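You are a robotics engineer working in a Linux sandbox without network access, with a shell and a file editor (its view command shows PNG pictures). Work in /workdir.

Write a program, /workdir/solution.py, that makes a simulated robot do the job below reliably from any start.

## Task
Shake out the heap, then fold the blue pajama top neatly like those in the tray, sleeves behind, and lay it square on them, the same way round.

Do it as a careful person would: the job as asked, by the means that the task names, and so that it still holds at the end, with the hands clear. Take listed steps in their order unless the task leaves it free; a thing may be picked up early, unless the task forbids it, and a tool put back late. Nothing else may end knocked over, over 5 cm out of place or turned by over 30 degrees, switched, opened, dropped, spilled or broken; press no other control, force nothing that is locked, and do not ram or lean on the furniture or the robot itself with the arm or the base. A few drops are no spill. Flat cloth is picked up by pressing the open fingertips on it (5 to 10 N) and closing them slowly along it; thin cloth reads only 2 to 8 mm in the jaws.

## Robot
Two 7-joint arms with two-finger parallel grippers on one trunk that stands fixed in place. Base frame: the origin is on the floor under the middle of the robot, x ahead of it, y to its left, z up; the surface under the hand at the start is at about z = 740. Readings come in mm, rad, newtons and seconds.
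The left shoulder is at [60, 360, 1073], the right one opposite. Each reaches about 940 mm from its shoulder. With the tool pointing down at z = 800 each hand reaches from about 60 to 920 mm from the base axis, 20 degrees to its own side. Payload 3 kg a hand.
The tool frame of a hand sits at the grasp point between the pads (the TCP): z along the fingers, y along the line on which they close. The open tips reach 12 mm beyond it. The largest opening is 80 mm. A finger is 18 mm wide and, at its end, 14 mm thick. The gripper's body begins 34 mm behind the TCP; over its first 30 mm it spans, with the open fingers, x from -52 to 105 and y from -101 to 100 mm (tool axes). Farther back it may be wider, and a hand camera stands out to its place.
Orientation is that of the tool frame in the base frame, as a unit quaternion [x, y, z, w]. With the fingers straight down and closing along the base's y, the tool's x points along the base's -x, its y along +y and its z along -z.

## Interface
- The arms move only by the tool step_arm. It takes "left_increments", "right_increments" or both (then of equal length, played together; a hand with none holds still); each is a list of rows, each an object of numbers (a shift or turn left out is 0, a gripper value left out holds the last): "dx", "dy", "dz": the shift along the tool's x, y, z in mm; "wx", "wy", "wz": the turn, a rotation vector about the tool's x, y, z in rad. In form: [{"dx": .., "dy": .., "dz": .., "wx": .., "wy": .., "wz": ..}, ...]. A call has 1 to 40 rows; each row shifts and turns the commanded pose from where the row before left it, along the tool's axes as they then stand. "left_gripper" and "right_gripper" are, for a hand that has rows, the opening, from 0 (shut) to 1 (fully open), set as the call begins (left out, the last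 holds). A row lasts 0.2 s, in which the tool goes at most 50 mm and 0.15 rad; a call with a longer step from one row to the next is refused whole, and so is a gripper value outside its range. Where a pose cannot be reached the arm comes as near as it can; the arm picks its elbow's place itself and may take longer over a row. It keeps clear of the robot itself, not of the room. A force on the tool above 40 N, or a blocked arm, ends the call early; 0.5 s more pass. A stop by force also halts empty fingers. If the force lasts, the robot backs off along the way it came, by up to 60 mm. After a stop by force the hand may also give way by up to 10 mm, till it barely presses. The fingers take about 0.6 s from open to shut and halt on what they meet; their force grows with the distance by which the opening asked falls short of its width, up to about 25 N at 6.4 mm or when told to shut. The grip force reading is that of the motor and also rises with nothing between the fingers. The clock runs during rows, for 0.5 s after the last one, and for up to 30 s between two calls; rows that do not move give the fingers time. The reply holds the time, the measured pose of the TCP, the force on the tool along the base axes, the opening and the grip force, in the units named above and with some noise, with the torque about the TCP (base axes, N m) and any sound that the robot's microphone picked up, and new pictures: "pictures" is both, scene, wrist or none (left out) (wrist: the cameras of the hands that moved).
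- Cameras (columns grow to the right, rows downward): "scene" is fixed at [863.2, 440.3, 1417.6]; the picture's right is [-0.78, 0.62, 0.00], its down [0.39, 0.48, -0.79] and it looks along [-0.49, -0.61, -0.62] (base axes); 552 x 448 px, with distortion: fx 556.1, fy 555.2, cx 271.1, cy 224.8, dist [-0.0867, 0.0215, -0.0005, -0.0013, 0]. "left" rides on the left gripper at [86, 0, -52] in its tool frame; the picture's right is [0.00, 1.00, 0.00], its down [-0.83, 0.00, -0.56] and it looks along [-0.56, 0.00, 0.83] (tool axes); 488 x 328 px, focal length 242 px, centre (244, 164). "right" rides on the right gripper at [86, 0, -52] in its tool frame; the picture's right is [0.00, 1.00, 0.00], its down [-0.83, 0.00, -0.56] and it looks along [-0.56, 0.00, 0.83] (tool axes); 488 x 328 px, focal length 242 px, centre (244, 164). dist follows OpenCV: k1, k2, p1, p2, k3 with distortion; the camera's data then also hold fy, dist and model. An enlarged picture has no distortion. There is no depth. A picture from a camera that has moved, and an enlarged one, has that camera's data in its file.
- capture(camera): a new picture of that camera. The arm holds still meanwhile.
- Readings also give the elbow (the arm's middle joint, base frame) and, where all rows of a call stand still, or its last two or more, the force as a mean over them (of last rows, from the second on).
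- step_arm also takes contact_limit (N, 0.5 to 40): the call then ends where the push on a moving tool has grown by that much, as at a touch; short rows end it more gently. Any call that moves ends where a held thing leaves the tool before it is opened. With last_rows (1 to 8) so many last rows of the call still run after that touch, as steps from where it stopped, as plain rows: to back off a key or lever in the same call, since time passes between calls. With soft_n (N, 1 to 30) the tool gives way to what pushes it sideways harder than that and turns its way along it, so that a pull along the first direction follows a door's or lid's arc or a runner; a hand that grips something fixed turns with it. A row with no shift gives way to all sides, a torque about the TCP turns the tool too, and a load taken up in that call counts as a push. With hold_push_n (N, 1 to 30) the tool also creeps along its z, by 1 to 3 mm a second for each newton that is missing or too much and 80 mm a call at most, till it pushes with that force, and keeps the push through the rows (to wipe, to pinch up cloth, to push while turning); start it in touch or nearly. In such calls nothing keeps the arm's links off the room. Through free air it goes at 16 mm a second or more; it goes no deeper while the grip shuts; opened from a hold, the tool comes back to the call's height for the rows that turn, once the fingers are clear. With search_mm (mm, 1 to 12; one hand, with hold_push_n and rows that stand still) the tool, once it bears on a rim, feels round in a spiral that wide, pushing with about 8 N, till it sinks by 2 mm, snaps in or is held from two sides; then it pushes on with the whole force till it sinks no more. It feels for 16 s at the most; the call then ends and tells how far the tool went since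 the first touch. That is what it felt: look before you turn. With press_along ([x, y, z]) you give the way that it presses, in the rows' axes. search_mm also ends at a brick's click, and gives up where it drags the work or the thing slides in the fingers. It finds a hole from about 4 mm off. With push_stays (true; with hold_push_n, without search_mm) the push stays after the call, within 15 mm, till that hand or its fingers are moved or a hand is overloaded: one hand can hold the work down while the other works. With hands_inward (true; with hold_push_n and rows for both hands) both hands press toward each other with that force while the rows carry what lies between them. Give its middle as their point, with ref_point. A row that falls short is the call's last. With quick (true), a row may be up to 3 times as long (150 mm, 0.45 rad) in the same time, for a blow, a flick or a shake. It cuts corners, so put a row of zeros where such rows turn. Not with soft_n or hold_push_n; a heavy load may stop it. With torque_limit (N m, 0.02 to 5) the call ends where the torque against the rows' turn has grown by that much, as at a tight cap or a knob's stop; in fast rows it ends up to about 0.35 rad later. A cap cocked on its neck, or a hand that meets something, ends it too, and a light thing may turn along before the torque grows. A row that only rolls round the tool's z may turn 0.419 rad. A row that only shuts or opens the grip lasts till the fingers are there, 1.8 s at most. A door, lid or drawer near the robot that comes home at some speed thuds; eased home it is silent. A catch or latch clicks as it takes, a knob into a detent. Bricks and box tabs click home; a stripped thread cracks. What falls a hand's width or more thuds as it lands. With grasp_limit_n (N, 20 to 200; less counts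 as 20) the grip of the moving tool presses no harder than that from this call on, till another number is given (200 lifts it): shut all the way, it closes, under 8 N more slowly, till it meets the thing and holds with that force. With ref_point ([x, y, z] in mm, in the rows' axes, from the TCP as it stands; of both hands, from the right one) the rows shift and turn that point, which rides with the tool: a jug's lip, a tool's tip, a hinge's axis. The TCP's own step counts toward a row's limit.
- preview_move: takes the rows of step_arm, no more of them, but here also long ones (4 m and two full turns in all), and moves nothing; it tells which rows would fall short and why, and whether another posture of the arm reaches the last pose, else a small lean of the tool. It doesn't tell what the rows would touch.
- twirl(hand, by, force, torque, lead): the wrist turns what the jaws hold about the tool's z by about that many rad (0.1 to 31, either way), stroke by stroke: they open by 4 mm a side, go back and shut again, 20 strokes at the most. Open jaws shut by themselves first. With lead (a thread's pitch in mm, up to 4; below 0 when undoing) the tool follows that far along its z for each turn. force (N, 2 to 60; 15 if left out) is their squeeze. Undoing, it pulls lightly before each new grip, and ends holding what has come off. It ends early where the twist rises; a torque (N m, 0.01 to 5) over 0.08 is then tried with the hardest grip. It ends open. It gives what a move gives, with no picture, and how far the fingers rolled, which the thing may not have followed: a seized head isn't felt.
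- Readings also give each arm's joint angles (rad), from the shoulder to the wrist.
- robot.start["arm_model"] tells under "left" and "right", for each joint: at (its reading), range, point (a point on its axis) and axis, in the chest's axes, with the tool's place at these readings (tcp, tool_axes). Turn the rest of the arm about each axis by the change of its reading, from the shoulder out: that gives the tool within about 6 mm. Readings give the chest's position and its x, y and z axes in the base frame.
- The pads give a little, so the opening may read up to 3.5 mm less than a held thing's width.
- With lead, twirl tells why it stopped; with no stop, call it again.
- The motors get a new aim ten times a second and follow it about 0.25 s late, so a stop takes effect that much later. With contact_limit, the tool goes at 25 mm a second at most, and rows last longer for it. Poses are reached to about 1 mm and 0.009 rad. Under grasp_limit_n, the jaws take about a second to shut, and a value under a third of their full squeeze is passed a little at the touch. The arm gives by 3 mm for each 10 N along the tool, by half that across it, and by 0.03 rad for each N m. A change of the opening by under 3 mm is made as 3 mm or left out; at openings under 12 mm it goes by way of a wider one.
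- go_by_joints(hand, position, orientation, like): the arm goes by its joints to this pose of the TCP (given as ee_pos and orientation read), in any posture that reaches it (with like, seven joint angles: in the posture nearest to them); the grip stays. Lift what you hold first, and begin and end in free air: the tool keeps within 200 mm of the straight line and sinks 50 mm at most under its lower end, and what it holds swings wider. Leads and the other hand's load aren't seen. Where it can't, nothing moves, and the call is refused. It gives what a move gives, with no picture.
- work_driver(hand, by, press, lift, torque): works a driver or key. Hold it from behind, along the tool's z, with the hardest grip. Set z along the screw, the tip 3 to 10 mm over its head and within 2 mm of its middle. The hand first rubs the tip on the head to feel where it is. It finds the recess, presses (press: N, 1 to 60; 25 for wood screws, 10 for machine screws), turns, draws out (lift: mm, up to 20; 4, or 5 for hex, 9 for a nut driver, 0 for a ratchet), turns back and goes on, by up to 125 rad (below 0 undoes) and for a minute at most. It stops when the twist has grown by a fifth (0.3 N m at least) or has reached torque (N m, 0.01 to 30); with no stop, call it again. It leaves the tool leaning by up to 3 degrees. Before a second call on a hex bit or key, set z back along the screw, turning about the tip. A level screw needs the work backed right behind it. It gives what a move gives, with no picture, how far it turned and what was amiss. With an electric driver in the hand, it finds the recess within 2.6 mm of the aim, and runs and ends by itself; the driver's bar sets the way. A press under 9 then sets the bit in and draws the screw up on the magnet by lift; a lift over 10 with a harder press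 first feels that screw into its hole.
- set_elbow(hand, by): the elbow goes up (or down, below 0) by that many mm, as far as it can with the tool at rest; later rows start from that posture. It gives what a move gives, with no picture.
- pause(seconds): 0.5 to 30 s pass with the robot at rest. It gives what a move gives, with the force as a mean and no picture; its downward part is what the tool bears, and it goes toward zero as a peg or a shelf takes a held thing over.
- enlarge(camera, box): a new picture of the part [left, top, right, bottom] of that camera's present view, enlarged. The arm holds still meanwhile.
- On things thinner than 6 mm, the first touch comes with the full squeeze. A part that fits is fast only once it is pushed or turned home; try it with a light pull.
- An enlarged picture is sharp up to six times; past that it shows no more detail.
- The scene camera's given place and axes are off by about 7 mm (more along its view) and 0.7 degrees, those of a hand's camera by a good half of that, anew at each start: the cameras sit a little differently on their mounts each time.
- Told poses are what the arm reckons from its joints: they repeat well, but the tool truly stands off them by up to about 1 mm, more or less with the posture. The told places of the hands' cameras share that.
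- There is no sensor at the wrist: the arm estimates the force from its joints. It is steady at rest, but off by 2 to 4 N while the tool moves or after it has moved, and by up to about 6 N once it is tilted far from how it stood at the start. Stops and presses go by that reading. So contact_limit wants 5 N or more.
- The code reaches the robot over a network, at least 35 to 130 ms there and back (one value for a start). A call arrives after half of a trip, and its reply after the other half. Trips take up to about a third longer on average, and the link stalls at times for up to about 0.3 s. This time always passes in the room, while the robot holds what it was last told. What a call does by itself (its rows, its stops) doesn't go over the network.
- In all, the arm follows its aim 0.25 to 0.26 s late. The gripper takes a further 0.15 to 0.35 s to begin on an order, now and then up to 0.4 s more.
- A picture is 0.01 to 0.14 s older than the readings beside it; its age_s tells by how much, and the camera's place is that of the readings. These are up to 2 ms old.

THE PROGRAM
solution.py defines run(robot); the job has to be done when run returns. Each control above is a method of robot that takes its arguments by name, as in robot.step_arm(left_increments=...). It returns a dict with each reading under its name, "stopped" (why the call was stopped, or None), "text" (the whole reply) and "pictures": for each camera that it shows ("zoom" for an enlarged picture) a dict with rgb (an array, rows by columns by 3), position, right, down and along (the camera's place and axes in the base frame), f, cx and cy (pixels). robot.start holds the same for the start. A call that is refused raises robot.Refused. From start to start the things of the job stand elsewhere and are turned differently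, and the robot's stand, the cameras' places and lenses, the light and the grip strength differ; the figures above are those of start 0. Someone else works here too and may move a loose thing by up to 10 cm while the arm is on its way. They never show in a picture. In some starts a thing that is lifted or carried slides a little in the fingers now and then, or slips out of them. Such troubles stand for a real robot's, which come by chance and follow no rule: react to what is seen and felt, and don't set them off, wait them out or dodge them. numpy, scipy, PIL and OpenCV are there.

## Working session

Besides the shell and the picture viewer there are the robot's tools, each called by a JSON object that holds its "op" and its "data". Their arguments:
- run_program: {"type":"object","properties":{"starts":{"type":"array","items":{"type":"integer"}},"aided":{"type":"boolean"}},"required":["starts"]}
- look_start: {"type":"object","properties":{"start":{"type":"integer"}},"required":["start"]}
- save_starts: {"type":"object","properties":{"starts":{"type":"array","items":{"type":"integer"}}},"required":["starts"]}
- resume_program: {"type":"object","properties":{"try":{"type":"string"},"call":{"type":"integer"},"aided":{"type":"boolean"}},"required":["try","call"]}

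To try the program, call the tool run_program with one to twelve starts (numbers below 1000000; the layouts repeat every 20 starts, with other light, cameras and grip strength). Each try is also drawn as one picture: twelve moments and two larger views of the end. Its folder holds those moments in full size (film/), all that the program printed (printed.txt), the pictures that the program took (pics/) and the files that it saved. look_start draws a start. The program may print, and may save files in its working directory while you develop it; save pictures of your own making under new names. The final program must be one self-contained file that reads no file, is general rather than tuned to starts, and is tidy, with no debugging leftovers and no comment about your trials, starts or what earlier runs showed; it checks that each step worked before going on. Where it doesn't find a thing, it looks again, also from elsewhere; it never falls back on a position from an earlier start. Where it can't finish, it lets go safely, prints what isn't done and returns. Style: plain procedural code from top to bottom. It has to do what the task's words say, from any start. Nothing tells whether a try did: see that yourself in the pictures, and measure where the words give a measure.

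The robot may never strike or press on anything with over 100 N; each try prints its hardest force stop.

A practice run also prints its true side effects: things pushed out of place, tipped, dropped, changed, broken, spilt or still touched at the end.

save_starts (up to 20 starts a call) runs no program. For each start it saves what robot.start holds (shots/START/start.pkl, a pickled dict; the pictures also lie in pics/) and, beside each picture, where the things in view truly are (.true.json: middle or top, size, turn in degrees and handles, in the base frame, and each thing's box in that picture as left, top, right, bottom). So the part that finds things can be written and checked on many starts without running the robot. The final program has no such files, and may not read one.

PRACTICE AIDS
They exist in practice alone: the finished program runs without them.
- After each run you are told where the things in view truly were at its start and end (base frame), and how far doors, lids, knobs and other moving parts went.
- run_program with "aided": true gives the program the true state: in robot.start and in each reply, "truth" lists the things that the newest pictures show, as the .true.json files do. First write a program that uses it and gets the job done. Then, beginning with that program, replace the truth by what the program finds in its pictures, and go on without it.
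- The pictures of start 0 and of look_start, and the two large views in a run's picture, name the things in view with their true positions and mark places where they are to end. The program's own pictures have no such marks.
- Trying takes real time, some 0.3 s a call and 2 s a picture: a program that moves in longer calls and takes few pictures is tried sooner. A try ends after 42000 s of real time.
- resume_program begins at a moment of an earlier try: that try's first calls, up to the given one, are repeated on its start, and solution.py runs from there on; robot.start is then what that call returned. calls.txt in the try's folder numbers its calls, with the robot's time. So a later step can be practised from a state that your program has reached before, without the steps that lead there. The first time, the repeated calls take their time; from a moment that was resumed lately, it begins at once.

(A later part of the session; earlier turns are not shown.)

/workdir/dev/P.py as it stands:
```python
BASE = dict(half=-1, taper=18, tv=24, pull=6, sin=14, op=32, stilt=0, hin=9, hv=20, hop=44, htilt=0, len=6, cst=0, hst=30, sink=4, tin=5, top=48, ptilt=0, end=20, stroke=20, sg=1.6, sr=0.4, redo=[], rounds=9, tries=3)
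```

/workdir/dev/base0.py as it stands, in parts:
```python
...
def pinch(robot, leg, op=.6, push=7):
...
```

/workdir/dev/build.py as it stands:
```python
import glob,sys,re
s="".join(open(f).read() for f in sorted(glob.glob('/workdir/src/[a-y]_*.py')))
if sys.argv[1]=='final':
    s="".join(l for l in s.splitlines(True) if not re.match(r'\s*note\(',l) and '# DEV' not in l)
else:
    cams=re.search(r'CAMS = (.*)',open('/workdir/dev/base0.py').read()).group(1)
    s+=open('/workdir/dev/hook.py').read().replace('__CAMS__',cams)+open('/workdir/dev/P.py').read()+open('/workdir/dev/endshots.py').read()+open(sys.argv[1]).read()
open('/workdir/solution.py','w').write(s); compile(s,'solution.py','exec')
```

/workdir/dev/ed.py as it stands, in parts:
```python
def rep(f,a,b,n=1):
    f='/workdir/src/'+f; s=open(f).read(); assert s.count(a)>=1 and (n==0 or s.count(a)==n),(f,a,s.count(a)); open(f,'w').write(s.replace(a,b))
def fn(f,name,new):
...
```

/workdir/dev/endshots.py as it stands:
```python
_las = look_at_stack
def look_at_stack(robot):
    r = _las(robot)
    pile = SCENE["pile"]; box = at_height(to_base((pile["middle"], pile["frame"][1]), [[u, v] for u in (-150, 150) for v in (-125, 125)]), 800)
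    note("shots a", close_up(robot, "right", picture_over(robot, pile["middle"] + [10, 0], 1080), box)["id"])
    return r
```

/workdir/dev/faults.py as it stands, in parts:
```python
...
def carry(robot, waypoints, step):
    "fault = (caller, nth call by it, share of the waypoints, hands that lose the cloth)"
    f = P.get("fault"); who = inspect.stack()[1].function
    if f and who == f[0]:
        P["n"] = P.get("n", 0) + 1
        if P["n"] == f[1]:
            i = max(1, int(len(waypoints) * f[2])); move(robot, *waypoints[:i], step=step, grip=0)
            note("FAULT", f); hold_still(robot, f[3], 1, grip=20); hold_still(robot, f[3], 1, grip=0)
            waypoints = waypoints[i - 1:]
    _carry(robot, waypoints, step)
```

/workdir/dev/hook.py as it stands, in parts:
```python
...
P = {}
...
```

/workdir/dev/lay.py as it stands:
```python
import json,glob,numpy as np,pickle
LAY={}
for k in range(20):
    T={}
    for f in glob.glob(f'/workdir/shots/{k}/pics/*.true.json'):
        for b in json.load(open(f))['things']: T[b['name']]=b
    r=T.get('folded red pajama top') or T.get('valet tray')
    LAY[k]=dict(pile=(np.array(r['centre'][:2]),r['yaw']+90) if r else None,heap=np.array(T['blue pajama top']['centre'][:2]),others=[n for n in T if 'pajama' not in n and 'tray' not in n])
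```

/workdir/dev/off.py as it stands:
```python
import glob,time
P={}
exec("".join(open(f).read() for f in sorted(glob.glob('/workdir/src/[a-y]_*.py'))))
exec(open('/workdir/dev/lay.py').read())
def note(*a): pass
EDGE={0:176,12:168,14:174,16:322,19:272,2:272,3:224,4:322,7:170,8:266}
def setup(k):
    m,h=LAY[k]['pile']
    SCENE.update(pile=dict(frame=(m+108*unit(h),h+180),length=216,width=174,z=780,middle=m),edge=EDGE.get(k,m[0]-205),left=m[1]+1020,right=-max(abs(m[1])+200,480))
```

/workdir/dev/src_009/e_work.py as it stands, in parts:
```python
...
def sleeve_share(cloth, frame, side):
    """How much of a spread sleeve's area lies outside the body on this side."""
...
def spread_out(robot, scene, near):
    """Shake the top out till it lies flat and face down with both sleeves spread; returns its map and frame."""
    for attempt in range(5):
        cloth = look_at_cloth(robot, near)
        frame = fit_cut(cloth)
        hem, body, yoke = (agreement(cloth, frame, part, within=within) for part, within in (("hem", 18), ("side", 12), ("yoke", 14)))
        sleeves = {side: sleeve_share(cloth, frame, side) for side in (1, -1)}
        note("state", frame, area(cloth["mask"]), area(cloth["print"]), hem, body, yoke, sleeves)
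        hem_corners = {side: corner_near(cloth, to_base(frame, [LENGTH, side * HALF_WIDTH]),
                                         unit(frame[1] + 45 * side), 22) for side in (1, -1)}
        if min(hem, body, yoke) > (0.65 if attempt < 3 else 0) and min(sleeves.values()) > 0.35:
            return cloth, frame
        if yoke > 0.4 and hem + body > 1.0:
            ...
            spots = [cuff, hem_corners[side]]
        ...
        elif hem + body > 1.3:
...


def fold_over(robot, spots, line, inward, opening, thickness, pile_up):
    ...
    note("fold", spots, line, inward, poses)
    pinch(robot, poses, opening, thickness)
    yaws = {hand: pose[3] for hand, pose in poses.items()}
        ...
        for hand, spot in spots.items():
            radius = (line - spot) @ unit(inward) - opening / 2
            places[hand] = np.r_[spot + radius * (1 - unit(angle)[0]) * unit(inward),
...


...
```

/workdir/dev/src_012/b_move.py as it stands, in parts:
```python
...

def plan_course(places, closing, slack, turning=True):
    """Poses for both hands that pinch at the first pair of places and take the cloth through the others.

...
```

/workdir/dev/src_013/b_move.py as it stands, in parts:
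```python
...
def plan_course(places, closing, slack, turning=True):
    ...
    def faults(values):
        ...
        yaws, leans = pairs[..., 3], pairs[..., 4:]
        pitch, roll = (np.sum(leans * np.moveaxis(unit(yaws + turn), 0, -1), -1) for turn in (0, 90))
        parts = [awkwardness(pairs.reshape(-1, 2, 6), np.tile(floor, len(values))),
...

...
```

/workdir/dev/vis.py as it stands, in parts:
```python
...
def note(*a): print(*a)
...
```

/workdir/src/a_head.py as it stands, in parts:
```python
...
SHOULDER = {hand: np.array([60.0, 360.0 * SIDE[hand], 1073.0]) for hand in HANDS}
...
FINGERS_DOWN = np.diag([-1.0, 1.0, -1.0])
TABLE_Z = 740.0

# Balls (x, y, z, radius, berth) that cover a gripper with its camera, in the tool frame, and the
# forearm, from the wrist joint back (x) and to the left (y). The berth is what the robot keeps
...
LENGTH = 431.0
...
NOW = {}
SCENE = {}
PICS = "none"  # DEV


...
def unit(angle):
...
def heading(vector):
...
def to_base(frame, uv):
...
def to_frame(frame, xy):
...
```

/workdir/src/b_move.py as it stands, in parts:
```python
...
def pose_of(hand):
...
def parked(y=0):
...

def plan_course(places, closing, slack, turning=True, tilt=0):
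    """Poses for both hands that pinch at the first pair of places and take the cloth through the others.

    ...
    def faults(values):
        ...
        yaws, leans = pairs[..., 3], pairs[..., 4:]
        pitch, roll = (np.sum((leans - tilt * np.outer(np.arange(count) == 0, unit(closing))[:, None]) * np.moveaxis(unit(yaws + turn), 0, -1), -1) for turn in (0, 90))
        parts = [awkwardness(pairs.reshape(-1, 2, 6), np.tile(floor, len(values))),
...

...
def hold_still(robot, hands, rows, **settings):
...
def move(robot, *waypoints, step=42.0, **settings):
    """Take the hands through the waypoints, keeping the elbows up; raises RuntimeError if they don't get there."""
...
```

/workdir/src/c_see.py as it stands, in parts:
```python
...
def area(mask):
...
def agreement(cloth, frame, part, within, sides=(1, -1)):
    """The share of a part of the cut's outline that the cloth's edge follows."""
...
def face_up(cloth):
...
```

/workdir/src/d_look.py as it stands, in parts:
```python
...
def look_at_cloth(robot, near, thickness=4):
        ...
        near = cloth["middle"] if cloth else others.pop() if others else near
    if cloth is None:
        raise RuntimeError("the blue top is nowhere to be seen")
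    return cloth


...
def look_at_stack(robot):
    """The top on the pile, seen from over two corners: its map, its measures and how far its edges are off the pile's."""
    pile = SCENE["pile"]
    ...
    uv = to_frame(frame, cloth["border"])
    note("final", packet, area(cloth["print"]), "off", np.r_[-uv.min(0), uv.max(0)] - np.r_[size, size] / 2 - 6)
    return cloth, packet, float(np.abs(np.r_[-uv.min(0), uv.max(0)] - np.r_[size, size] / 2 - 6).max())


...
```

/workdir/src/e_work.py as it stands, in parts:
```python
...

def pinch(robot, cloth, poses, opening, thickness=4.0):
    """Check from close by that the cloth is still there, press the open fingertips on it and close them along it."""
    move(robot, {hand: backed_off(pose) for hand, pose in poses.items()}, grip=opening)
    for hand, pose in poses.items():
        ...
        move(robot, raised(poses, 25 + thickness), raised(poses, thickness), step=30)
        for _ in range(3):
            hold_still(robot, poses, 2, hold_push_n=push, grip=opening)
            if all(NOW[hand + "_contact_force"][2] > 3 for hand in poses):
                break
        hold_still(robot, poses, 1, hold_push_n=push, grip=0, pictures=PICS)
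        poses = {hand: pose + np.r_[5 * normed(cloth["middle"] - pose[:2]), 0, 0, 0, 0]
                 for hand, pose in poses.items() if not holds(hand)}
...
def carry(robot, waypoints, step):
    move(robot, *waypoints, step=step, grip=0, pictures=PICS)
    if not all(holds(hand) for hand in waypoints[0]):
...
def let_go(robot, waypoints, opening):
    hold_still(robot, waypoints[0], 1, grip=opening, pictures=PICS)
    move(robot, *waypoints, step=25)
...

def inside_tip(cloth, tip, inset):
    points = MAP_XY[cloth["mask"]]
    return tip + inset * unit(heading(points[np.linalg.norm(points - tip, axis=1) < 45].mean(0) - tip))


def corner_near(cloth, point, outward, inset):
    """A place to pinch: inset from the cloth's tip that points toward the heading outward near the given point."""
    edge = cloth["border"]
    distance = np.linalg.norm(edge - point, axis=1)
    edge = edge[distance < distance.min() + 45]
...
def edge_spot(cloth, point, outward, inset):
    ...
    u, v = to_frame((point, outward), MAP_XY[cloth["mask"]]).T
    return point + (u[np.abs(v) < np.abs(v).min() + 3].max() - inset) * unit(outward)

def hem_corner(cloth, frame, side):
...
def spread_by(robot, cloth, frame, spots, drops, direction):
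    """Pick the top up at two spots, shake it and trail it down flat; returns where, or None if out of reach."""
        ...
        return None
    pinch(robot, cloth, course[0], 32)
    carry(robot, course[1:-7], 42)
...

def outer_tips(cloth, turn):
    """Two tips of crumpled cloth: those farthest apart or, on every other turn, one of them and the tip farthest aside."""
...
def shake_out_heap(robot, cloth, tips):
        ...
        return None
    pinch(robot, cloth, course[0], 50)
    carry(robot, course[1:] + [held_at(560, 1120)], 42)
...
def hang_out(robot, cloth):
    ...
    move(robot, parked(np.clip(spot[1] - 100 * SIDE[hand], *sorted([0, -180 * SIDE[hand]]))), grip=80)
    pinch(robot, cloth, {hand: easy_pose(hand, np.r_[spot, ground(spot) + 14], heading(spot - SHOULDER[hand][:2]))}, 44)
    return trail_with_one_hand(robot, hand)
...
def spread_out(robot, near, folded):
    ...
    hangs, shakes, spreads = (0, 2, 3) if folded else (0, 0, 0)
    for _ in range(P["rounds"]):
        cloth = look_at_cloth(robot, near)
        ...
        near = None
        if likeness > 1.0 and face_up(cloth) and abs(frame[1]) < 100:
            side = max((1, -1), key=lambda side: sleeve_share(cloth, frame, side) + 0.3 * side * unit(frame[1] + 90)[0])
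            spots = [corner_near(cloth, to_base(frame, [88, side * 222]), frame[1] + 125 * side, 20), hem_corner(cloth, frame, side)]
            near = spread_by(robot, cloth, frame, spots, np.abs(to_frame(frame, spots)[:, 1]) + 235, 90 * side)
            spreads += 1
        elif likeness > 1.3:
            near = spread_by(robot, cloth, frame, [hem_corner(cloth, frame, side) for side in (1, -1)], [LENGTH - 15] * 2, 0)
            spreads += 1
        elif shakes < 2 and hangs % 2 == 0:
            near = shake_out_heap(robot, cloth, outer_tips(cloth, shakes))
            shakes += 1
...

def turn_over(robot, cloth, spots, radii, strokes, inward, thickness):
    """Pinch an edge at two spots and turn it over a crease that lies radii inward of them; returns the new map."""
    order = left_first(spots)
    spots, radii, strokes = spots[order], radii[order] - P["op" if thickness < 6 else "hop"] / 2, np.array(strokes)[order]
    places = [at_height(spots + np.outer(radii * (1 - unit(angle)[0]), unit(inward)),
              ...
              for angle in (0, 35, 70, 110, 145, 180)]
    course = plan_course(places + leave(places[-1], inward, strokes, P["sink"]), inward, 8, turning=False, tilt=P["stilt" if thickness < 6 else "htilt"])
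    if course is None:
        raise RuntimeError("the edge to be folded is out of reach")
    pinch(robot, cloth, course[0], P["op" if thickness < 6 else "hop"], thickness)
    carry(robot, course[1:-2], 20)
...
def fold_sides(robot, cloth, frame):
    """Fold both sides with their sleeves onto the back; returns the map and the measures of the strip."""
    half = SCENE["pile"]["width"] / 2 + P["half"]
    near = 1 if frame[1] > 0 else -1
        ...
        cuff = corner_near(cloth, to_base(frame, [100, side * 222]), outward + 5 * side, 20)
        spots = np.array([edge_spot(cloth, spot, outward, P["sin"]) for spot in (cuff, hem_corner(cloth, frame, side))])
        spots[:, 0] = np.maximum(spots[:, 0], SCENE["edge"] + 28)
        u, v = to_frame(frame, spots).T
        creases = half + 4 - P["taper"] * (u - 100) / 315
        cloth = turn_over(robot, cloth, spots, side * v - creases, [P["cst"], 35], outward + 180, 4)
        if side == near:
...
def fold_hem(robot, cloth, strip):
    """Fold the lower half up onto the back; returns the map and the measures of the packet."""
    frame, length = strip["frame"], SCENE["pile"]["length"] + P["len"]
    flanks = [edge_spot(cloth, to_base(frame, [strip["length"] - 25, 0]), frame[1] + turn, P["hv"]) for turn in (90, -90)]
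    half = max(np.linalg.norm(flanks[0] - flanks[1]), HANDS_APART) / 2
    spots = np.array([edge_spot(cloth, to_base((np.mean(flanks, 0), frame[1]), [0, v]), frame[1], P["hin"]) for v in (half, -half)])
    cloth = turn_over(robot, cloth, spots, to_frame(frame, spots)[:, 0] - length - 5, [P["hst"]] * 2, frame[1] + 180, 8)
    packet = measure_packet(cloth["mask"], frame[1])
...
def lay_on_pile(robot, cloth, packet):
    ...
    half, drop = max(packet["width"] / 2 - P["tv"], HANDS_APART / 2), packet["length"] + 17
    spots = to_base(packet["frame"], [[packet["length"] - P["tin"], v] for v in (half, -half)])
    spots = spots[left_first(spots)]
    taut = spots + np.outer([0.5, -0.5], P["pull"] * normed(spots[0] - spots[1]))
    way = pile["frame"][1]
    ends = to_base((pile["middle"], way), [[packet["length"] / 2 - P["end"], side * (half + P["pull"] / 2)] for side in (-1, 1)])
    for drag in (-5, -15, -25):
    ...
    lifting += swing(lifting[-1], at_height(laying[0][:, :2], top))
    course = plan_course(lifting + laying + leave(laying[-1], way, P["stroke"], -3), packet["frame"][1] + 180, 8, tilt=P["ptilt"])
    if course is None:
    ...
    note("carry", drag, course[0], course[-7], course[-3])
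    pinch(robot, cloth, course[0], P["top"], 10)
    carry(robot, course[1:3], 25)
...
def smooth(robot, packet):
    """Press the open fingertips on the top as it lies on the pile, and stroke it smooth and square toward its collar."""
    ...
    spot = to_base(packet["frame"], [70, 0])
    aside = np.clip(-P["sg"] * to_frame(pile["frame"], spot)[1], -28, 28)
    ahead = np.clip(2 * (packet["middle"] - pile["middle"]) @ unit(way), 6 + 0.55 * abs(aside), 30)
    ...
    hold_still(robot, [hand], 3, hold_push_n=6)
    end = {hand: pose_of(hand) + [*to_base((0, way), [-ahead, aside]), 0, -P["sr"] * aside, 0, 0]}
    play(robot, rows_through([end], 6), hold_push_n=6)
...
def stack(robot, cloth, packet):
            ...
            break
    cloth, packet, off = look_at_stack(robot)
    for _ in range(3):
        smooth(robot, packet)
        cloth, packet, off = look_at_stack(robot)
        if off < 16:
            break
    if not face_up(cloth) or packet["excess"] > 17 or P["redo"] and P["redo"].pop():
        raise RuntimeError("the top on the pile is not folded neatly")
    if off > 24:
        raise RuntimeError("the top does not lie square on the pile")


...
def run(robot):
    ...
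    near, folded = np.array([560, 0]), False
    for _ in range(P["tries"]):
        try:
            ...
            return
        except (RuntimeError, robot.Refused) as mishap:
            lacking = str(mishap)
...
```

```bash
cd /workdir; cp -r src dev/src_018; cat dev/ed.py; python3 - <<'E'
import re
def rep(f,a,b):
    p='/workdir/src/'+f; s=open(p).read(); assert s.count(a)==1,(f,a,s.count(a)); open(p,'w').write(s.replace(a,b))
B,D,W,A='b_move.py','d_look.py','e_work.py','a_head.py'
rep(B,'turning=True, tilt=0)','turning=True)')
rep(B,"pitch, roll = (np.sum((leans - tilt * np.outer(np.arange(count) == 0, unit(closing))[:, None]) * np.moveaxis(unit(yaws + turn), 0, -1), -1) for turn in (0, 90))",
      "pitch, roll = (np.sum(leans * np.moveaxis(unit(yaws + turn), 0, -1), -1) for turn in (0, 90))")
rep(A,'PICS = "none"  # DEV\n','')
rep(W,"""        for _ in range(3):
            hold_still(robot, poses, 2, hold_push_n=push, grip=opening)
            if all(NOW[hand + "_contact_force"][2] > 3 for hand in poses):
                break
        hold_still(robot, poses, 1, hold_push_n=push, grip=0, pictures=PICS)
""","""        for _ in range(5):
            heights = {hand: pose_of(hand)[2] for hand in poses}
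            hold_still(robot, poses, 2, hold_push_n=push, grip=opening)
            if all(NOW[hand + "_contact_force"][2] > 3 and pose_of(hand)[2] > heights[hand] - 6 for hand in poses):
                break
        hold_still(robot, poses, 1, hold_push_n=push, grip=0)
""")
rep(W,"def pinch(robot, cloth, poses, opening, thickness=4.0):","def pinch(robot, cloth, poses, opening, thickness):")
rep(W,"step=step, grip=0, pictures=PICS)","step=step, grip=0)")
rep(W,"grip=opening, pictures=PICS)","grip=opening)")
rep(W,"""    return tip + inset * unit(heading(points[np.linalg.norm(points - tip, axis=1) < 45].mean(0) - tip))
""","""    return on_table(tip + inset * unit(heading(points[np.linalg.norm(points - tip, axis=1) < 45].mean(0) - tip)))
""")
rep(W,"def inside_tip(",'''def on_table(spot):
    """The spot, moved in if it is too near the table's edge to pinch there."""
    return np.array([max(spot[0], SCENE["edge"] + 28), spot[1]])


def inside_tip(''')
rep(W,"    return point + (u[np.abs(v) < np.abs(v).min() + 3].max() - inset) * unit(outward)","    return on_table(point + (u[np.abs(v) < np.abs(v).min() + 3].max() - inset) * unit(outward))")
rep(W,"""        spots[:, 0] = np.maximum(spots[:, 0], SCENE["edge"] + 28)\n""","")
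rep(W,"pinch(robot, cloth, course[0], 32)","pinch(robot, cloth, course[0], 32, 10)")
rep(W,"pinch(robot, cloth, course[0], 50)","pinch(robot, cloth, course[0], 50, 25)")
rep(W,"heading(spot - SHOULDER[hand][:2]))}, 44)","heading(spot - SHOULDER[hand][:2]))}, 44, 25)")
rep(W,'''    edge = cloth["border"]
    apart =''','''    edge = cloth["border"][cloth["border"][:, 0] > SCENE["edge"]]
    apart =''')
rep(D,'''    if cloth is None:
        raise RuntimeError("the blue top is nowhere to be seen")''','''    if cloth is None or cloth["middle"][0] < SCENE["edge"]:
        raise RuntimeError("the blue top is nowhere to be seen on the table")''')
rep(W,'range(P["rounds"])','range(12)')
rep(W,'range(P["tries"])','range(5)')
rep(W,"""        if likeness > 1.0 and face_up(cloth) and abs(frame[1]) < 100:
            side = max((1, -1), key=lambda side: sleeve_share(cloth, frame, side) + 0.3 * side * unit(frame[1] + 90)[0])
            spots = [corner_near(cloth, to_base(frame, [88, side * 222]), frame[1] + 125 * side, 20), hem_corner(cloth, frame, side)]
            near = spread_by(robot, cloth, frame, spots, np.abs(to_frame(frame, spots)[:, 1]) + 235, 90 * side)
            spreads += 1
        elif likeness > 1.3:
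            near = spread_by(robot, cloth, frame, [hem_corner(cloth, frame, side) for side in (1, -1)], [LENGTH - 15] * 2, 0)
            spreads += 1
        elif shakes < 2 and hangs % 2 == 0:
""","""        if likeness > 1.0 and abs(frame[1]) < 100 and (face_up(cloth) or spreads == 1 and body < 0.65):
            near = spread_by_side(robot, cloth, frame)
        if near is None and likeness > 1.3:
            near = spread_by(robot, cloth, frame, [hem_corner(cloth, frame, side) for side in (1, -1)], [LENGTH - 15] * 2, 0)
        if near is not None:
            spreads += 1
        elif shakes < 2 and hangs % 2 == 0:
""")
rep(W,"def outer_tips(",'''def spread_by_side(robot, cloth, frame):
    """Spread the top by the cuff and the hem corner of the side that lies better, so that it ends face down."""
    side = max((1, -1), key=lambda side: sleeve_share(cloth, frame, side) + 2 * agreement(cloth, frame, "side", 12, [side])
               + 0.3 * side * unit(frame[1] + 90)[0])
    spots = [corner_near(cloth, to_base(frame, [88, side * 222]), frame[1] + 125 * side, 20), hem_corner(cloth, frame, side)]
    return spread_by(robot, cloth, frame, spots, np.abs(to_frame(frame, spots)[:, 1]) + 235, 90 * side)


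def outer_tips(''')
rep(W,"def turn_over(robot, cloth, spots, radii, strokes, inward, thickness):","def turn_over(robot, cloth, spots, radii, strokes, inward, opening, thickness):")
rep(W,'P["op" if thickness < 6 else "hop"] / 2','opening / 2')
rep(W,'strokes, P["sink"]), inward, 8, turning=False, tilt=P["stilt" if thickness < 6 else "htilt"])','strokes, 4), inward, 8, turning=False)')
rep(W,'P["op" if thickness < 6 else "hop"], thickness)','opening, thickness)')
rep(W,' / 2 + P["half"]',' / 2 - 1')
rep(W,'P["sin"]','14'); rep(W,'P["taper"]','18')
rep(W,'[P["cst"], 35], outward + 180, 4)','[0, 35], outward + 180, 32, 4)')
rep(W,'P["len"]','4'); rep(W,'P["hv"]','20'); rep(W,'P["hin"]','9')
rep(W,'[P["hst"]] * 2, frame[1] + 180, 8)','[30, 30], frame[1] + 180, 44, 8)')
rep(W,'P["tv"]','24'); rep(W,'P["tin"]','5')
rep(W,'np.outer([0.5, -0.5], P["pull"] * normed','np.outer([3, -3], normed')
rep(W,'P["end"], side * (half + P["pull"] / 2)]','20, side * (half + 3)]')
rep(W,'P["stroke"]','20'); rep(W,', tilt=P["ptilt"]',''); rep(W,'P["top"]','48')
rep(W,'-P["sg"]','-1.6'); rep(W,'-P["sr"]','-0.4')
rep(W,'''    cloth, packet, off = look_at_stack(robot)
    for _ in range(3):
        smooth(robot, packet)
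        cloth, packet, off = look_at_stack(robot)
        if off < 16:
            break
    if not face_up(cloth) or packet["excess"] > 17 or P["redo"] and P["redo"].pop():
        raise RuntimeError("the top on the pile is not folded neatly")
    if off > 24:
        raise RuntimeError("the top does not lie square on the pile")
''','''    cloth, packet, overhang = look_at_stack(robot)
    for _ in range(3):
        smooth(robot, packet)
        cloth, packet, overhang = look_at_stack(robot)
        if overhang[0] > -16 and np.abs(overhang[1:]).max() < 16:
            break
    size_error = max(abs(packet[measure] - SCENE["pile"][measure] - 2 * PILE_RIM) for measure in ("length", "width"))
    if not face_up(cloth) or packet["excess"] > 15 or size_error > 25:
        raise RuntimeError("the top on the pile is not folded neatly")
    if np.abs(overhang).max() > 24:
        raise RuntimeError("the top does not lie square on the pile")
    move(robot, parked())
''')
rep(D,'its map, its measures and how far its edges are off the pile\'s."""','''its map, its measures and its overhang.

    The overhang tells how far it reaches past the pile at the collar, on one side, at the fold and on the other side.
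    """''')
rep(D,'''    note("final", packet, area(cloth["print"]), "off", np.r_[-uv.min(0), uv.max(0)] - np.r_[size, size] / 2 - 6)
    return cloth, packet, float(np.abs(np.r_[-uv.min(0), uv.max(0)] - np.r_[size, size] / 2 - 6).max())
''','''    overhang = np.r_[-uv.min(0), uv.max(0)] - np.r_[size, size] / 2 - PILE_RIM
    note("final", packet, area(cloth["print"]), "off", overhang)
    return cloth, packet, overhang
''')
rep(A,'TABLE_Z = 740.0\n','TABLE_Z = 740.0\nPILE_RIM = 6.0  # how far the pile\'s outline lies outside the rectangle that is measured on it\n')
rep(W,"        except (RuntimeError, robot.Refused) as mishap:","        except (RuntimeError, ValueError, robot.Refused) as mishap:")
E
grep -n 'P\[' src/*.py; grep -n PICS src/*.py dev/*.py | head; cat dev/reh.sh; cat dev/base0.py | head -5 | cut -c1-200
```

```text
def rep(f,a,b,n=1):
    f='/workdir/src/'+f; s=open(f).read(); assert s.count(a)>=1 and (n==0 or s.count(a)==n),(f,a,s.count(a)); open(f,'w').write(s.replace(a,b))
def fn(f,name,new):
    import re
    f='/workdir/src/'+f; s=open(f).read(); m=re.search(r'^def %s\(.*?(?=^def |^# ---|\Z)'%name,s,re.S|re.M); assert m,name
    open(f,'w').write(s[:m.start()]+(new.strip('\n')+'\n\n\n' if new.strip() else '')+s[m.end():])
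export OMP_NUM_THREADS=1 OPENBLAS_NUM_THREADS=1
python3 /workdir/dev/reh.py ${1:-0,1,2,3,4,5,6,7,8,9} > /tmp/o1 2>&1 & python3 /workdir/dev/reh.py ${2:-10,11,12,13,14,15,16,17,18,19} > /tmp/o2 2>&1; wait; cat /tmp/o1 /tmp/o2 | sed -E 's/\|survey wall-?[0-9]+ //; s/(clear[4-9]|joint1[01])( |$)/ /g; s/\|[a-z0-9-]+( [12]\.[0-9]@[0-9,]+)? ( |$)//g'
import pickle, time
import cv2
import numpy as np
from scipy.spatial.transform import Rotation as Rot
```

```bash
cd /workdir; cat dev/reh.py | head -70; time bash dev/reh.sh 0,1,2,3 14,15,17,19 | cut -c1-300
```

```text
import sys,json
exec(open('/workdir/dev/off.py').read()); exec(open('/workdir/dev/sim.py').read()); exec(open('/workdir/dev/world.py').read())
exec(open('/workdir/dev/P.py').read()); P.update(BASE)
def heap_of(k):
    for f in glob.glob(f'/workdir/shots/{k}/pics/*.true.json'):
        for b in json.load(open(f))['things']:
            if b['name'].startswith('blue'): c=np.array(b['own_corners'])[2:,:2]; return c.mean(0),heading(c[0]-c[1])
S={}
def note(*a):
    if a[0]=='plan': S['w']=' %.1f@%d,%d'%(a[1],*a[2]) if a[1]>1.5 else ''
    if len(sys.argv)>2: print(*[np.round(x,1).tolist() if isinstance(x,np.ndarray) else x for x in a][:4] if a[0]=='plan' else '',end='\n' if a[0]=='plan' else '')
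def TAG(t):
    m=r.reset()
    if S.get('t') and (bad(m) or S.get('w') or '/' in S['t'] and S['t'][-2:]!='/0'): S['o']+=' |%s%s %s'%(S['t'],S.get('w',''),bad(m))
    S.update(t=t,w='')
for k in map(int,sys.argv[1].split(',')):
    SCENE.clear(); W.clear(); r=Sim(k); S.update(o='',t='')
    try: rehearse(r,k,*LAY[k]['pile'],*heap_of(k))
    except (RuntimeError,TypeError) as e: TAG(''); S['o']+=' FAIL '+str(e)
    print(k,W.get('laid',[0,0])[0],W.get('laid',[0,0])[1],S['o'],flush=True)
0 [360. 256.] -48.0  |heap clear3 FAIL turn_over() takes 7 positional arguments but 8 were given
1 [492. 400.] -72.0  FAIL turn_over() takes 7 positional arguments but 8 were given
2 [420. 280.] -57.0  |heap clear3 FAIL turn_over() takes 7 positional arguments but 8 were given
3 [372. 244.] -54.0  FAIL turn_over() takes 7 positional arguments but 8 were given
14 [360. 232.] -54.0  FAIL turn_over() takes 7 positional arguments but 8 were given
15 [528. 352.] -75.0  FAIL turn_over() takes 7 positional arguments but 8 were given
17 [480. 364.] -69.0  FAIL turn_over() takes 7 positional arguments but 8 were given
19 [480. 424.] -69.0  |heap clear3 FAIL turn_over() takes 7 positional arguments but 8 were given
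real	0m8.595s
user	0m15.658s
sys	0m0.750s
```

```bash
cd /workdir; grep -n "turn_over\|look_at_stack\|def pinch" dev/world.py dev/sim.py dev/off.py; sed -i 's/def turn_over(robot, cloth, spots, radii, strokes, inward, thickness)/def turn_over(robot, cloth, spots, radii, strokes, inward, opening, thickness)/' dev/world.py; cat dev/world.py
```

```text
dev/world.py:11:_ps, _to = plan_spread, turn_over
dev/world.py:14:def turn_over(robot, cloth, spots, radii, strokes, inward, thickness):
dev/world.py:40:    W["c"] = _shape(SCENE["pile"]["frame"], -91, 91, 0, 224); smooth(robot, look_at_stack(robot)[1]); let_go_safely(robot); TAG("")
# synthetic cloth states for rehearsing the arm motions (offline or in the air)
W = {}
def _cloth(poly):
    m = cv2.fillPoly(np.zeros(MAP_XY.shape[:2], np.uint8), [np.round((np.asarray(poly) - MAP_XY[0, 0]) / CELL)[:, ::-1].astype(np.int32)], 1) > 0
    d = ndimage.distance_transform_edt(m) - ndimage.distance_transform_edt(~m)
    return dict(mask=m, depth=(d * CELL).astype(np.float32), border=border(m), middle=MAP_XY[m].mean(0), print=m & False, whole=True, z=744)
def _shape(frame, lo=-999, hi=999, u0=0, u1=999):
    h = np.array([p for part in OUTLINE.values() for p in part], float); p = along_line(np.vstack([h, h[::-1] * [1, -1]]), 3)
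    t = np.clip(p[:, 0] - 100, 0, 999) / 315 * 17; p[:, 1] = np.clip(p[:, 1], lo - 3 + t, hi + 3 - t)
    return _cloth(to_base(frame, np.clip(p, [u0, -999], [u1, 999])))
_ps, _to = plan_spread, turn_over
def plan_spread(*a):
    g = _ps(*a); W.update(frame=g, lo=-208, hi=215); W["c"] = _shape(g, -208, 215); return g
def turn_over(robot, cloth, spots, radii, strokes, inward, opening, thickness):
    f = W["frame"]; W["frame"] = f = (f[0] - 12 * unit(inward), f[1]); d = round(wrap(inward - f[1]) / 90)
    if d == 1: W["lo"] = -88
    elif d == -1: W["hi"] = 88
    W["c"] = _shape(f, W["lo"], W["hi"], 0, 224 if abs(d) == 2 else 999); TAG("f%d" % d)
    return _to(robot, cloth, spots, radii, strokes, inward, thickness)
def map_cloth(p, z): return W["c"]
def close_up(*a): return None
def mismatch(*a): return 0
def pile_strays(p): return False
def map_pile(p): return dict(W["pile"])
def red_patch(p, z): return outside(W["pile"], MAP_XY) < 0, True
def table_edge(p, s, d): return {180: [W["edge"], 0], 90: [0, W["left"]], -90: [0, W["pile"]["middle"][1] - 300]}[d]
EDGE = {0:180,1:236,10:274,12:176,14:178,16:328,19:276,2:276,3:228,4:326,7:182,8:270}
LEFT = {0:638,1:686,10:686,12:658,14:644,16:644,19:686,2:686,3:596,4:640,7:594,8:500}
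def rehearse(robot, k, m, h, heap, ang):
    m = np.array(m); W.update(pile=dict(frame=(m + 108 * unit(h), h + 181), length=216, width=174, top=787, middle=m, fill=.95), edge=EDGE.get(k, 50 * round((m[0] - 235) / 50) + 28), left=LEFT.get(k, 620))
    TAG("survey"); survey(robot)
    W["c"] = _cloth(to_base((np.array(heap), ang), [[122, 0], [60, 65], [-60, 65], [-122, 0], [-60, -65], [60, -65]]))
    cloth = look_at_cloth(robot, np.array([560, 0])); TAG("heap")
    near = shake_out_heap(robot, cloth, outer_tips(cloth, 0))
    frame = (near - [318, 0], 0.0); W["c"] = _shape(frame, -200, 200, 140); cloth = look_at_cloth(robot, near); TAG("spread")
    near = spread_by(robot, cloth, frame, [hem_corner(cloth, frame, side) for side in (1, -1)], [LENGTH - 15] * 2, 0)
    cloth = look_at_cloth(robot, near); W["laid"] = W["frame"]
    cloth, strip = fold_sides(robot, cloth, W["frame"]); cloth, packet = fold_hem(robot, cloth, strip); TAG("stack")
    SCENE["pile"] = look_at_pile(robot, m); look_at_cloth(robot, cloth["middle"]); lay_on_pile(robot, cloth, packet); TAG("end")
    W["c"] = _shape(SCENE["pile"]["frame"], -91, 91, 0, 224); smooth(robot, look_at_stack(robot)[1]); let_go_safely(robot); TAG("")
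def rehearse2(robot, k, m, h, heap, ang):
    m = np.array(m); W.update(pile=dict(frame=(m + 108 * unit(h), h + 181), length=216, width=174, top=787, middle=m, fill=.95), edge=EDGE.get(k, 50 * round((m[0] - 235) / 50) + 28), left=LEFT.get(k, 620))
    TAG("survey"); survey(robot); y = free_lane(); W["laid"] = (y, 0); global let_go; lg = let_go
    def let_go(robot, w, o): W["end"] = [pose_of(h)[:2] for h in w[0]]; lg(robot, w, o)
    for name, c in (("pile", _shape(SCENE["pile"]["frame"], -91, 91, 0, 224)), ("L", _shape((np.array([600, y + 300]), -70), -91, 91, 0, 224)), ("R", _shape((np.array([600, y]), -70), -91, 91, 0, 224))):
        W["c"] = c; cloth = look_at_cloth(robot, c["middle"]); TAG(name.lower() + "0")
        pass
        for i in (1, 2):
            cloth = look_at_cloth(robot, W["c"]["middle"]); TAG(name.lower() + str(i)); near = hang_out(robot, cloth); e = W["end"][0]
            W["c"] = _cloth(to_base((e, heading(near - e)), [[-20, 0], [250, 90], [490, 0], [250, -90]]))
        cloth = look_at_cloth(robot, near); TAG(name.lower() + "3")
        if shake_out_heap(robot, cloth, outer_tips(cloth, 0)) is None: S["o"] += " NO3" + name
    let_go = lg; TAG("")
import os
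if os.environ.get("R2"): rehearse = rehearse2
```

```bash
cd /workdir; sed -i 's/return _to(robot, cloth, spots, radii, strokes, inward, thickness)/return _to(robot, cloth, spots, radii, strokes, inward, opening, thickness)/' dev/world.py; time bash dev/reh.sh | cut -c1-300; python3 dev/build.py final; python3 -m pyflakes solution.py; grep -n "note\|DEV" solution.py; wc solution.py; awk 'length>130' solution.py | wc -l
```

```text
0 [360. 256.] -48.0  |heap clear3 
1 [492. 400.] -72.0  |f1 4.2@0,3  |stack 3.2@0,24   wall-35 |end wall-29
2 [420. 280.] -57.0  |heap clear3 |f-2 3.0@0,10  sw-36 
3 [372. 244.] -54.0  |f-2 3.0@0,11  
4 [528. 340.] -75.0  |f2 2.9@0,0 clear-4 q482 |stack 3.2@0,24 clear3
5 [432. 280.] -60.0  |f-2 3.1@0,10  
6 [432. 280.] -60.0  |f-2 3.1@0,10  
7 [360. 244.] -54.0  |heap clear3 |stack 7.1@13,5  joint3
8 [408. 256.] -54.0  |f-1 wall-21 |f-2 3.1@0,10  |end wall-47
9 [360. 244.] -51.0  |f-2 3.0@0,11   
10 [408. 268.] -54.0  |spread clear2 |f-2 3.1@0,11  |stack clear2
11 [372. 292.] -51.0  sw-30 
12 [360. 244.] -54.0  |f1 err-4 |stack 3.4@12,23 clear2
13 [372. 244.] -54.0  |f-2 3.0@0,11  
14 [360. 232.] -54.0  |f-2 3.1@0,11  |stack 2.3@0,7 joint9
15 [528. 352.] -75.0  |f2 2.9@0,28 clear-8 |stack 3.2@0,24  
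16 [528. 340.] -75.0  |heap clear3 |f2 2.9@0,0 clear-12 q482 |stack 3.2@0,24 
17 [480. 364.] -69.0  |f-2 3.0@0,28  
18 [384. 292.] -54.0  sw-33 
19 [480. 424.] -69.0  |heap clear3 |f-1 3.2@0,4 q481 |f-2 3.7@0,28  |stack 3.2@0,24  wall8
 1034  6476 50656 solution.py
5
real	0m48.500s
user	1m34.594s
sys	0m1.361s
python3.13: No module named pyflakes
```

{"op": "run_program", "data": {"starts": [1001,1004,1007,1008,1010,1011,1012,1015,1016,1017,1018,1019]}}

```text
start 1001: the program ran to its end; ended at 229 s after 137 calls; force stops 0; side effects: none; picture: runs/019_start1001/film.png
truly, at the start (base frame, mm): blue pajama top middle [662.0, 170.0, 772.0], its own corners (two of the hem, then the upper outer ends) [[583.0, 176.0, 741.0], [656.0, 174.0, 741.0], [697.0, 65.0, 741.0], [619.0, 254.0, 741.0]], the middle of its top edge [742.0, 135.0, 745.0], 20% lying open; folded red pajama top middle [434.0, -210.0, 776.0], turned -86.0 degrees; folded yellow pajama top middle [436.0, -217.0, 755.0], turned -89.0 degrees; valet tray middle [433.0, -215.0, 747.0], turned -88.0 degrees
truly, at the end (base frame, mm): blue pajama top middle [422.0, -216.0, 803.0], its own corners (two of the hem, then the upper outer ends) [[503.0, -153.0, 791.0], [504.0, -274.0, 789.0], [449.0, -264.0, 808.0], [440.0, -178.0, 811.0]], the middle of its top edge [539.0, -225.0, 788.0], 28% lying open; folded red pajama top middle [434.0, -210.0, 776.0], turned -86.0 degrees; folded yellow pajama top middle [436.0, -217.0, 755.0], turned -89.0 degrees; valet tray middle [433.0, -215.0, 747.0], turned -88.0 degrees
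The top is folded and lies on the pile.

start 1004: the program ran to its end; ended at 216 s after 139 calls; force stops 0; side effects: none; picture: runs/019_start1004/film.png
truly, at the start (base frame, mm): blue pajama top middle [694.0, 5.0, 772.0], its own corners (two of the hem, then the upper outer ends) [[616.0, -8.0, 741.0], [687.0, 7.0, 741.0], [753.0, -89.0, 741.0], [632.0, 76.0, 741.0]], the middle of its top edge [780.0, -10.0, 745.0], 20% lying open; folded red pajama top middle [532.0, -363.0, 776.0], turned -107.0 degrees; folded yellow pajama top middle [527.0, -371.0, 755.0], turned -110.0 degrees; valet tray middle [529.0, -368.0, 747.0], turned -108.0 degrees
truly, at the end (base frame, mm): blue pajama top middle [519.0, -363.0, 801.0], its own corners (two of the hem, then the upper outer ends) [[601.0, -371.0, 799.0], [573.0, -417.0, 790.0], [508.0, -394.0, 805.0], [556.0, -329.0, 802.0]], the middle of its top edge [631.0, -414.0, 788.0], 26% lying open; folded red pajama top middle [532.0, -364.0, 776.0], turned -107.0 degrees; folded yellow pajama top middle [527.0, -371.0, 755.0], turned -110.0 degrees; valet tray middle [529.0, -368.0, 747.0], turned -108.0 degrees
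The top is folded and lies on the pile.

start 1007: the program ran to its end; ended at 220 s after 140 calls; force stops 0; side effects: none; picture: runs/019_start1007/film.png
truly, at the start (base frame, mm): blue pajama top middle [651.0, -122.0, 772.0], its own corners (two of the hem, then the upper outer ends) [[577.0, -94.0, 741.0], [647.0, -116.0, 741.0], [657.0, -232.0, 741.0], [632.0, -29.0, 741.0]], the middle of its top edge [719.0, -176.0, 745.0], 20% lying open; folded red pajama top middle [382.0, -351.0, 776.0], turned -106.0 degrees; folded yellow pajama top middle [378.0, -358.0, 755.0], turned -109.0 degrees; valet tray middle [380.0, -355.0, 747.0], turned -107.0 degrees
truly, at the end (base frame, mm): blue pajama top middle [368.0, -344.0, 801.0], its own corners (two of the hem, then the upper outer ends) [[459.0, -332.0, 790.0], [421.0, -418.0, 794.0], [378.0, -422.0, 803.0], [410.0, -327.0, 798.0]], the middle of its top edge [485.0, -389.0, 788.0], 29% lying open; folded red pajama top middle [383.0, -351.0, 776.0], turned -106.0 degrees; folded yellow pajama top middle [378.0, -358.0, 755.0], turned -109.0 degrees; valet tray middle [380.0, -355.0, 747.0], turned -107.0 degrees
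The top is folded and lies on the pile.

start 1008: the program ran to its end; ended at 222 s after 144 calls; force stops 0; side effects: none; picture: runs/019_start1008/film.png
truly, at the start (base frame, mm): blue pajama top middle [704.0, -213.0, 772.0], its own corners (two of the hem, then the upper outer ends) [[625.0, -205.0, 741.0], [698.0, -209.0, 741.0], [738.0, -319.0, 741.0], [662.0, -129.0, 741.0]], the middle of its top edge [784.0, -249.0, 745.0], 21% lying open; folded red pajama top middle [476.0, -488.0, 776.0], turned -92.0 degrees; valet tray middle [475.0, -493.0, 747.0], turned -93.0 degrees
truly, at the end (base frame, mm): blue pajama top middle [470.0, -495.0, 801.0], its own corners (two of the hem, then the upper outer ends) [[546.0, -458.0, 790.0], [530.0, -536.0, 789.0], [496.0, -546.0, 808.0], [493.0, -451.0, 802.0]], the middle of its top edge [597.0, -492.0, 780.0], 29% lying open
The top is folded and lies on the pile.

start 1010: the program ran to its end; ended at 214 s after 141 calls; force stops 0; side effects: none; picture: runs/019_start1010/film.png
truly, at the start (base frame, mm): blue pajama top middle [648.0, 53.0, 772.0], its own corners (two of the hem, then the upper outer ends) [[577.0, 17.0, 741.0], [640.0, 53.0, 741.0], [733.0, -18.0, 741.0], [567.0, 101.0, 741.0]], the middle of its top edge [734.0, 65.0, 745.0], 20% lying open; folded red pajama top middle [531.0, -363.0, 776.0], turned -100.0 degrees; folded yellow pajama top middle [528.0, -376.0, 755.0], turned -103.0 degrees; valet tray middle [529.0, -368.0, 747.0], turned -101.0 degrees
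truly, at the end (base frame, mm): blue pajama top middle [513.0, -365.0, 802.0], its own corners (two of the hem, then the upper outer ends) [[596.0, -333.0, 790.0], [556.0, -411.0, 793.0], [541.0, -427.0, 799.0], [550.0, -334.0, 805.0]], the middle of its top edge [642.0, -406.0, 787.0], 29% lying open; folded red pajama top middle [531.0, -363.0, 776.0], turned -100.0 degrees; folded yellow pajama top middle [528.0, -376.0, 755.0], turned -103.0 degrees; valet tray middle [529.0, -368.0, 747.0], turned -101.0 degrees
The top is folded and lies on the pile.

start 1011: the program ran to its end; ended at 236 s after 139 calls; force stops 0; side effects: none; picture: runs/019_start1011/film.png
truly, at the start (base frame, mm): blue pajama top middle [679.0, 74.0, 772.0], its own corners (two of the hem, then the upper outer ends) [[600.0, 87.0, 741.0], [673.0, 79.0, 741.0], [707.0, -32.0, 741.0], [641.0, 161.0, 741.0]], the middle of its top edge [756.0, 34.0, 745.0], 21% lying open; folded red pajama top middle [437.0, -301.0, 776.0], turned -91.0 degrees; folded yellow pajama top middle [435.0, -311.0, 755.0], turned -93.0 degrees; valet tray middle [435.0, -306.0, 747.0], turned -92.0 degrees
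truly, at the end (base frame, mm): blue pajama top middle [419.0, -306.0, 800.0], its own corners (two of the hem, then the upper outer ends) [[517.0, -245.0, 793.0], [513.0, -350.0, 788.0], [444.0, -358.0, 806.0], [409.0, -279.0, 801.0]], the middle of its top edge [530.0, -303.0, 789.0], 26% lying open; folded red pajama top middle [437.0, -301.0, 776.0], turned -91.0 degrees; folded yellow pajama top middle [435.0, -311.0, 755.0], turned -93.0 degrees; valet tray middle [435.0, -306.0, 747.0], turned -92.0 degrees
The top is folded and lies on the pile.

start 1012: the program ran to its end; ended at 217 s after 138 calls; force stops 0; side effects: none; picture: runs/019_start1012/film.png
truly, at the start (base frame, mm): blue pajama top middle [630.0, 3.0, 772.0], its own corners (two of the hem, then the upper outer ends) [[556.0, 32.0, 741.0], [625.0, 9.0, 741.0], [633.0, -107.0, 741.0], [612.0, 96.0, 741.0]], the middle of its top edge [696.0, -53.0, 745.0], 21% lying open; folded red pajama top middle [376.0, -413.0, 776.0], turned -65.0 degrees; folded yellow pajama top middle [379.0, -423.0, 755.0], turned -67.0 degrees; valet tray middle [377.0, -418.0, 747.0], turned -66.0 degrees
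truly, at the end (base frame, mm): blue pajama top middle [364.0, -418.0, 800.0], its own corners (two of the hem, then the upper outer ends) [[425.0, -328.0, 795.0], [465.0, -411.0, 794.0], [411.0, -451.0, 800.0], [357.0, -403.0, 803.0]], the middle of its top edge [468.0, -369.0, 788.0], 28% lying open; folded red pajama top middle [377.0, -413.0, 776.0], turned -65.0 degrees
The top is folded and lies on the pile.

start 1015: the program ran to its end; ended at 238 s after 150 calls; force stops 0; side effects: none; picture: runs/019_start1015/film.png
truly, at the start (base frame, mm): blue pajama top middle [686.0, 126.0, 772.0], its own corners (two of the hem, then the upper outer ends) [[608.0, 116.0, 741.0], [679.0, 129.0, 741.0], [741.0, 30.0, 741.0], [627.0, 199.0, 741.0]], the middle of its top edge [772.0, 108.0, 745.0], 21% lying open; folded red pajama top middle [511.0, -288.0, 776.0], turned -112.0 degrees; folded yellow pajama top middle [505.0, -291.0, 755.0], turned -115.0 degrees; valet tray middle [508.0, -292.0, 747.0], turned -113.0 degrees
truly, at the end (base frame, mm): blue pajama top middle [497.0, -292.0, 801.0], its own corners (two of the hem, then the upper outer ends) [[607.0, -274.0, 791.0], [566.0, -346.0, 793.0], [498.0, -314.0, 808.0], [526.0, -313.0, 796.0]], the middle of its top edge [605.0, -339.0, 788.0], 27% lying open; folded red pajama top middle [511.0, -288.0, 776.0], turned -112.0 degrees; folded yellow pajama top middle [505.0, -291.0, 755.0], turned -115.0 degrees; valet tray middle [508.0, -292.0, 747.0], turned -113.0 degrees
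The top is folded and lies on the pile.

start 1016: the program ran to its end; ended at 222 s after 137 calls; force stops 0; side effects: none; picture: runs/019_start1016/film.png
truly, at the start (base frame, mm): blue pajama top middle [710.0, 21.0, 772.0], its own corners (two of the hem, then the upper outer ends) [[634.0, 44.0, 741.0], [705.0, 26.0, 741.0], [721.0, -89.0, 741.0], [686.0, 112.0, 741.0]], the middle of its top edge [781.0, -30.0, 745.0], 21% lying open; folded red pajama top middle [547.0, -437.0, 776.0], turned -71.0 degrees; folded yellow pajama top middle [549.0, -441.0, 755.0], turned -74.0 degrees; valet tray middle [547.0, -442.0, 747.0], turned -73.0 degrees
truly, at the end (base frame, mm): blue pajama top middle [529.0, -446.0, 802.0], its own corners (two of the hem, then the upper outer ends) [[589.0, -376.0, 788.0], [618.0, -469.0, 789.0], [559.0, -503.0, 802.0], [539.0, -410.0, 802.0]], the middle of its top edge [653.0, -419.0, 788.0], 30% lying open; folded red pajama top middle [547.0, -437.0, 776.0], turned -71.0 degrees
The top is folded and lies on the pile.

start 1017: the program ran to its end; ended at 214 s after 137 calls; force stops 0; side effects: none; picture: runs/019_start1017/film.png
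truly, at the start (base frame, mm): blue pajama top middle [641.0, 15.0, 772.0], its own corners (two of the hem, then the upper outer ends) [[565.0, -7.0, 741.0], [634.0, 17.0, 741.0], [711.0, -71.0, 741.0], [570.0, 78.0, 741.0]], the middle of its top edge [728.0, 11.0, 745.0], 21% lying open; folded red pajama top middle [461.0, -246.0, 776.0], turned -91.0 degrees; folded yellow pajama top middle [459.0, -257.0, 755.0], turned -94.0 degrees; valet tray middle [459.0, -251.0, 747.0], turned -92.0 degrees
truly, at the end (base frame, mm): blue pajama top middle [450.0, -251.0, 801.0], its own corners (two of the hem, then the upper outer ends) [[530.0, -205.0, 790.0], [526.0, -275.0, 795.0], [466.0, -317.0, 803.0], [466.0, -228.0, 801.0]], the middle of its top edge [569.0, -260.0, 790.0], 27% lying open; folded red pajama top middle [461.0, -246.0, 776.0], turned -91.0 degrees; folded yellow pajama top middle [459.0, -257.0, 755.0], turned -94.0 degrees; valet tray middle [459.0, -251.0, 747.0], turned -92.0 degrees
The top is folded and lies on the pile.

start 1018: the program ran to its end; ended at 207 s after 139 calls; force stops 0; side effects: none; picture: runs/019_start1018/film.png
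truly, at the start (base frame, mm): blue pajama top middle [707.0, -31.0, 772.0], its own corners (two of the hem, then the upper outer ends) [[630.0, -12.0, 741.0], [701.0, -26.0, 741.0], [724.0, -140.0, 741.0], [677.0, 59.0, 741.0]], the middle of its top edge [780.0, -78.0, 745.0], 20% lying open; folded red pajama top middle [420.0, -304.0, 776.0], turned -92.0 degrees; folded yellow pajama top middle [418.0, -315.0, 755.0], turned -94.0 degrees; valet tray middle [419.0, -309.0, 747.0], turned -93.0 degrees
truly, at the end (base frame, mm): blue pajama top middle [401.0, -313.0, 801.0], its own corners (two of the hem, then the upper outer ends) [[468.0, -270.0, 789.0], [461.0, -326.0, 789.0], [442.0, -362.0, 806.0], [418.0, -289.0, 796.0]], the middle of its top edge [531.0, -319.0, 788.0], 29% lying open; folded red pajama top middle [420.0, -304.0, 776.0], turned -92.0 degrees; folded yellow pajama top middle [418.0, -315.0, 755.0], turned -94.0 degrees; valet tray middle [419.0, -309.0, 747.0], turned -93.0 degrees
The top is folded and lies on the pile.

start 1019: the program ran to its end; ended at 236 s after 149 calls; force stops 0; side effects: none; picture: runs/019_start1019/film.png
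truly, at the start (base frame, mm): blue pajama top middle [745.0, 177.0, 772.0], its own corners (two of the hem, then the upper outer ends) [[670.0, 205.0, 741.0], [740.0, 183.0, 741.0], [750.0, 67.0, 741.0], [726.0, 270.0, 741.0]], the middle of its top edge [812.0, 122.0, 745.0], 21% lying open; folded red pajama top middle [478.0, -188.0, 776.0], turned -86.0 degrees; valet tray middle [477.0, -194.0, 747.0], turned -87.0 degrees
truly, at the end (base frame, mm): blue pajama top middle [464.0, -191.0, 801.0], its own corners (two of the hem, then the upper outer ends) [[541.0, -137.0, 790.0], [516.0, -245.0, 788.0], [491.0, -215.0, 803.0], [501.0, -159.0, 801.0]], the middle of its top edge [592.0, -195.0, 788.0], 29% lying open; folded red pajama top middle [478.0, -188.0, 776.0], turned -86.0 degrees; folded yellow pajama top middle [480.0, -195.0, 755.0], turned -89.0 degrees; valet tray middle [477.0, -194.0, 747.0], turned -87.0 degrees
The top is folded and lies on the pile.
```

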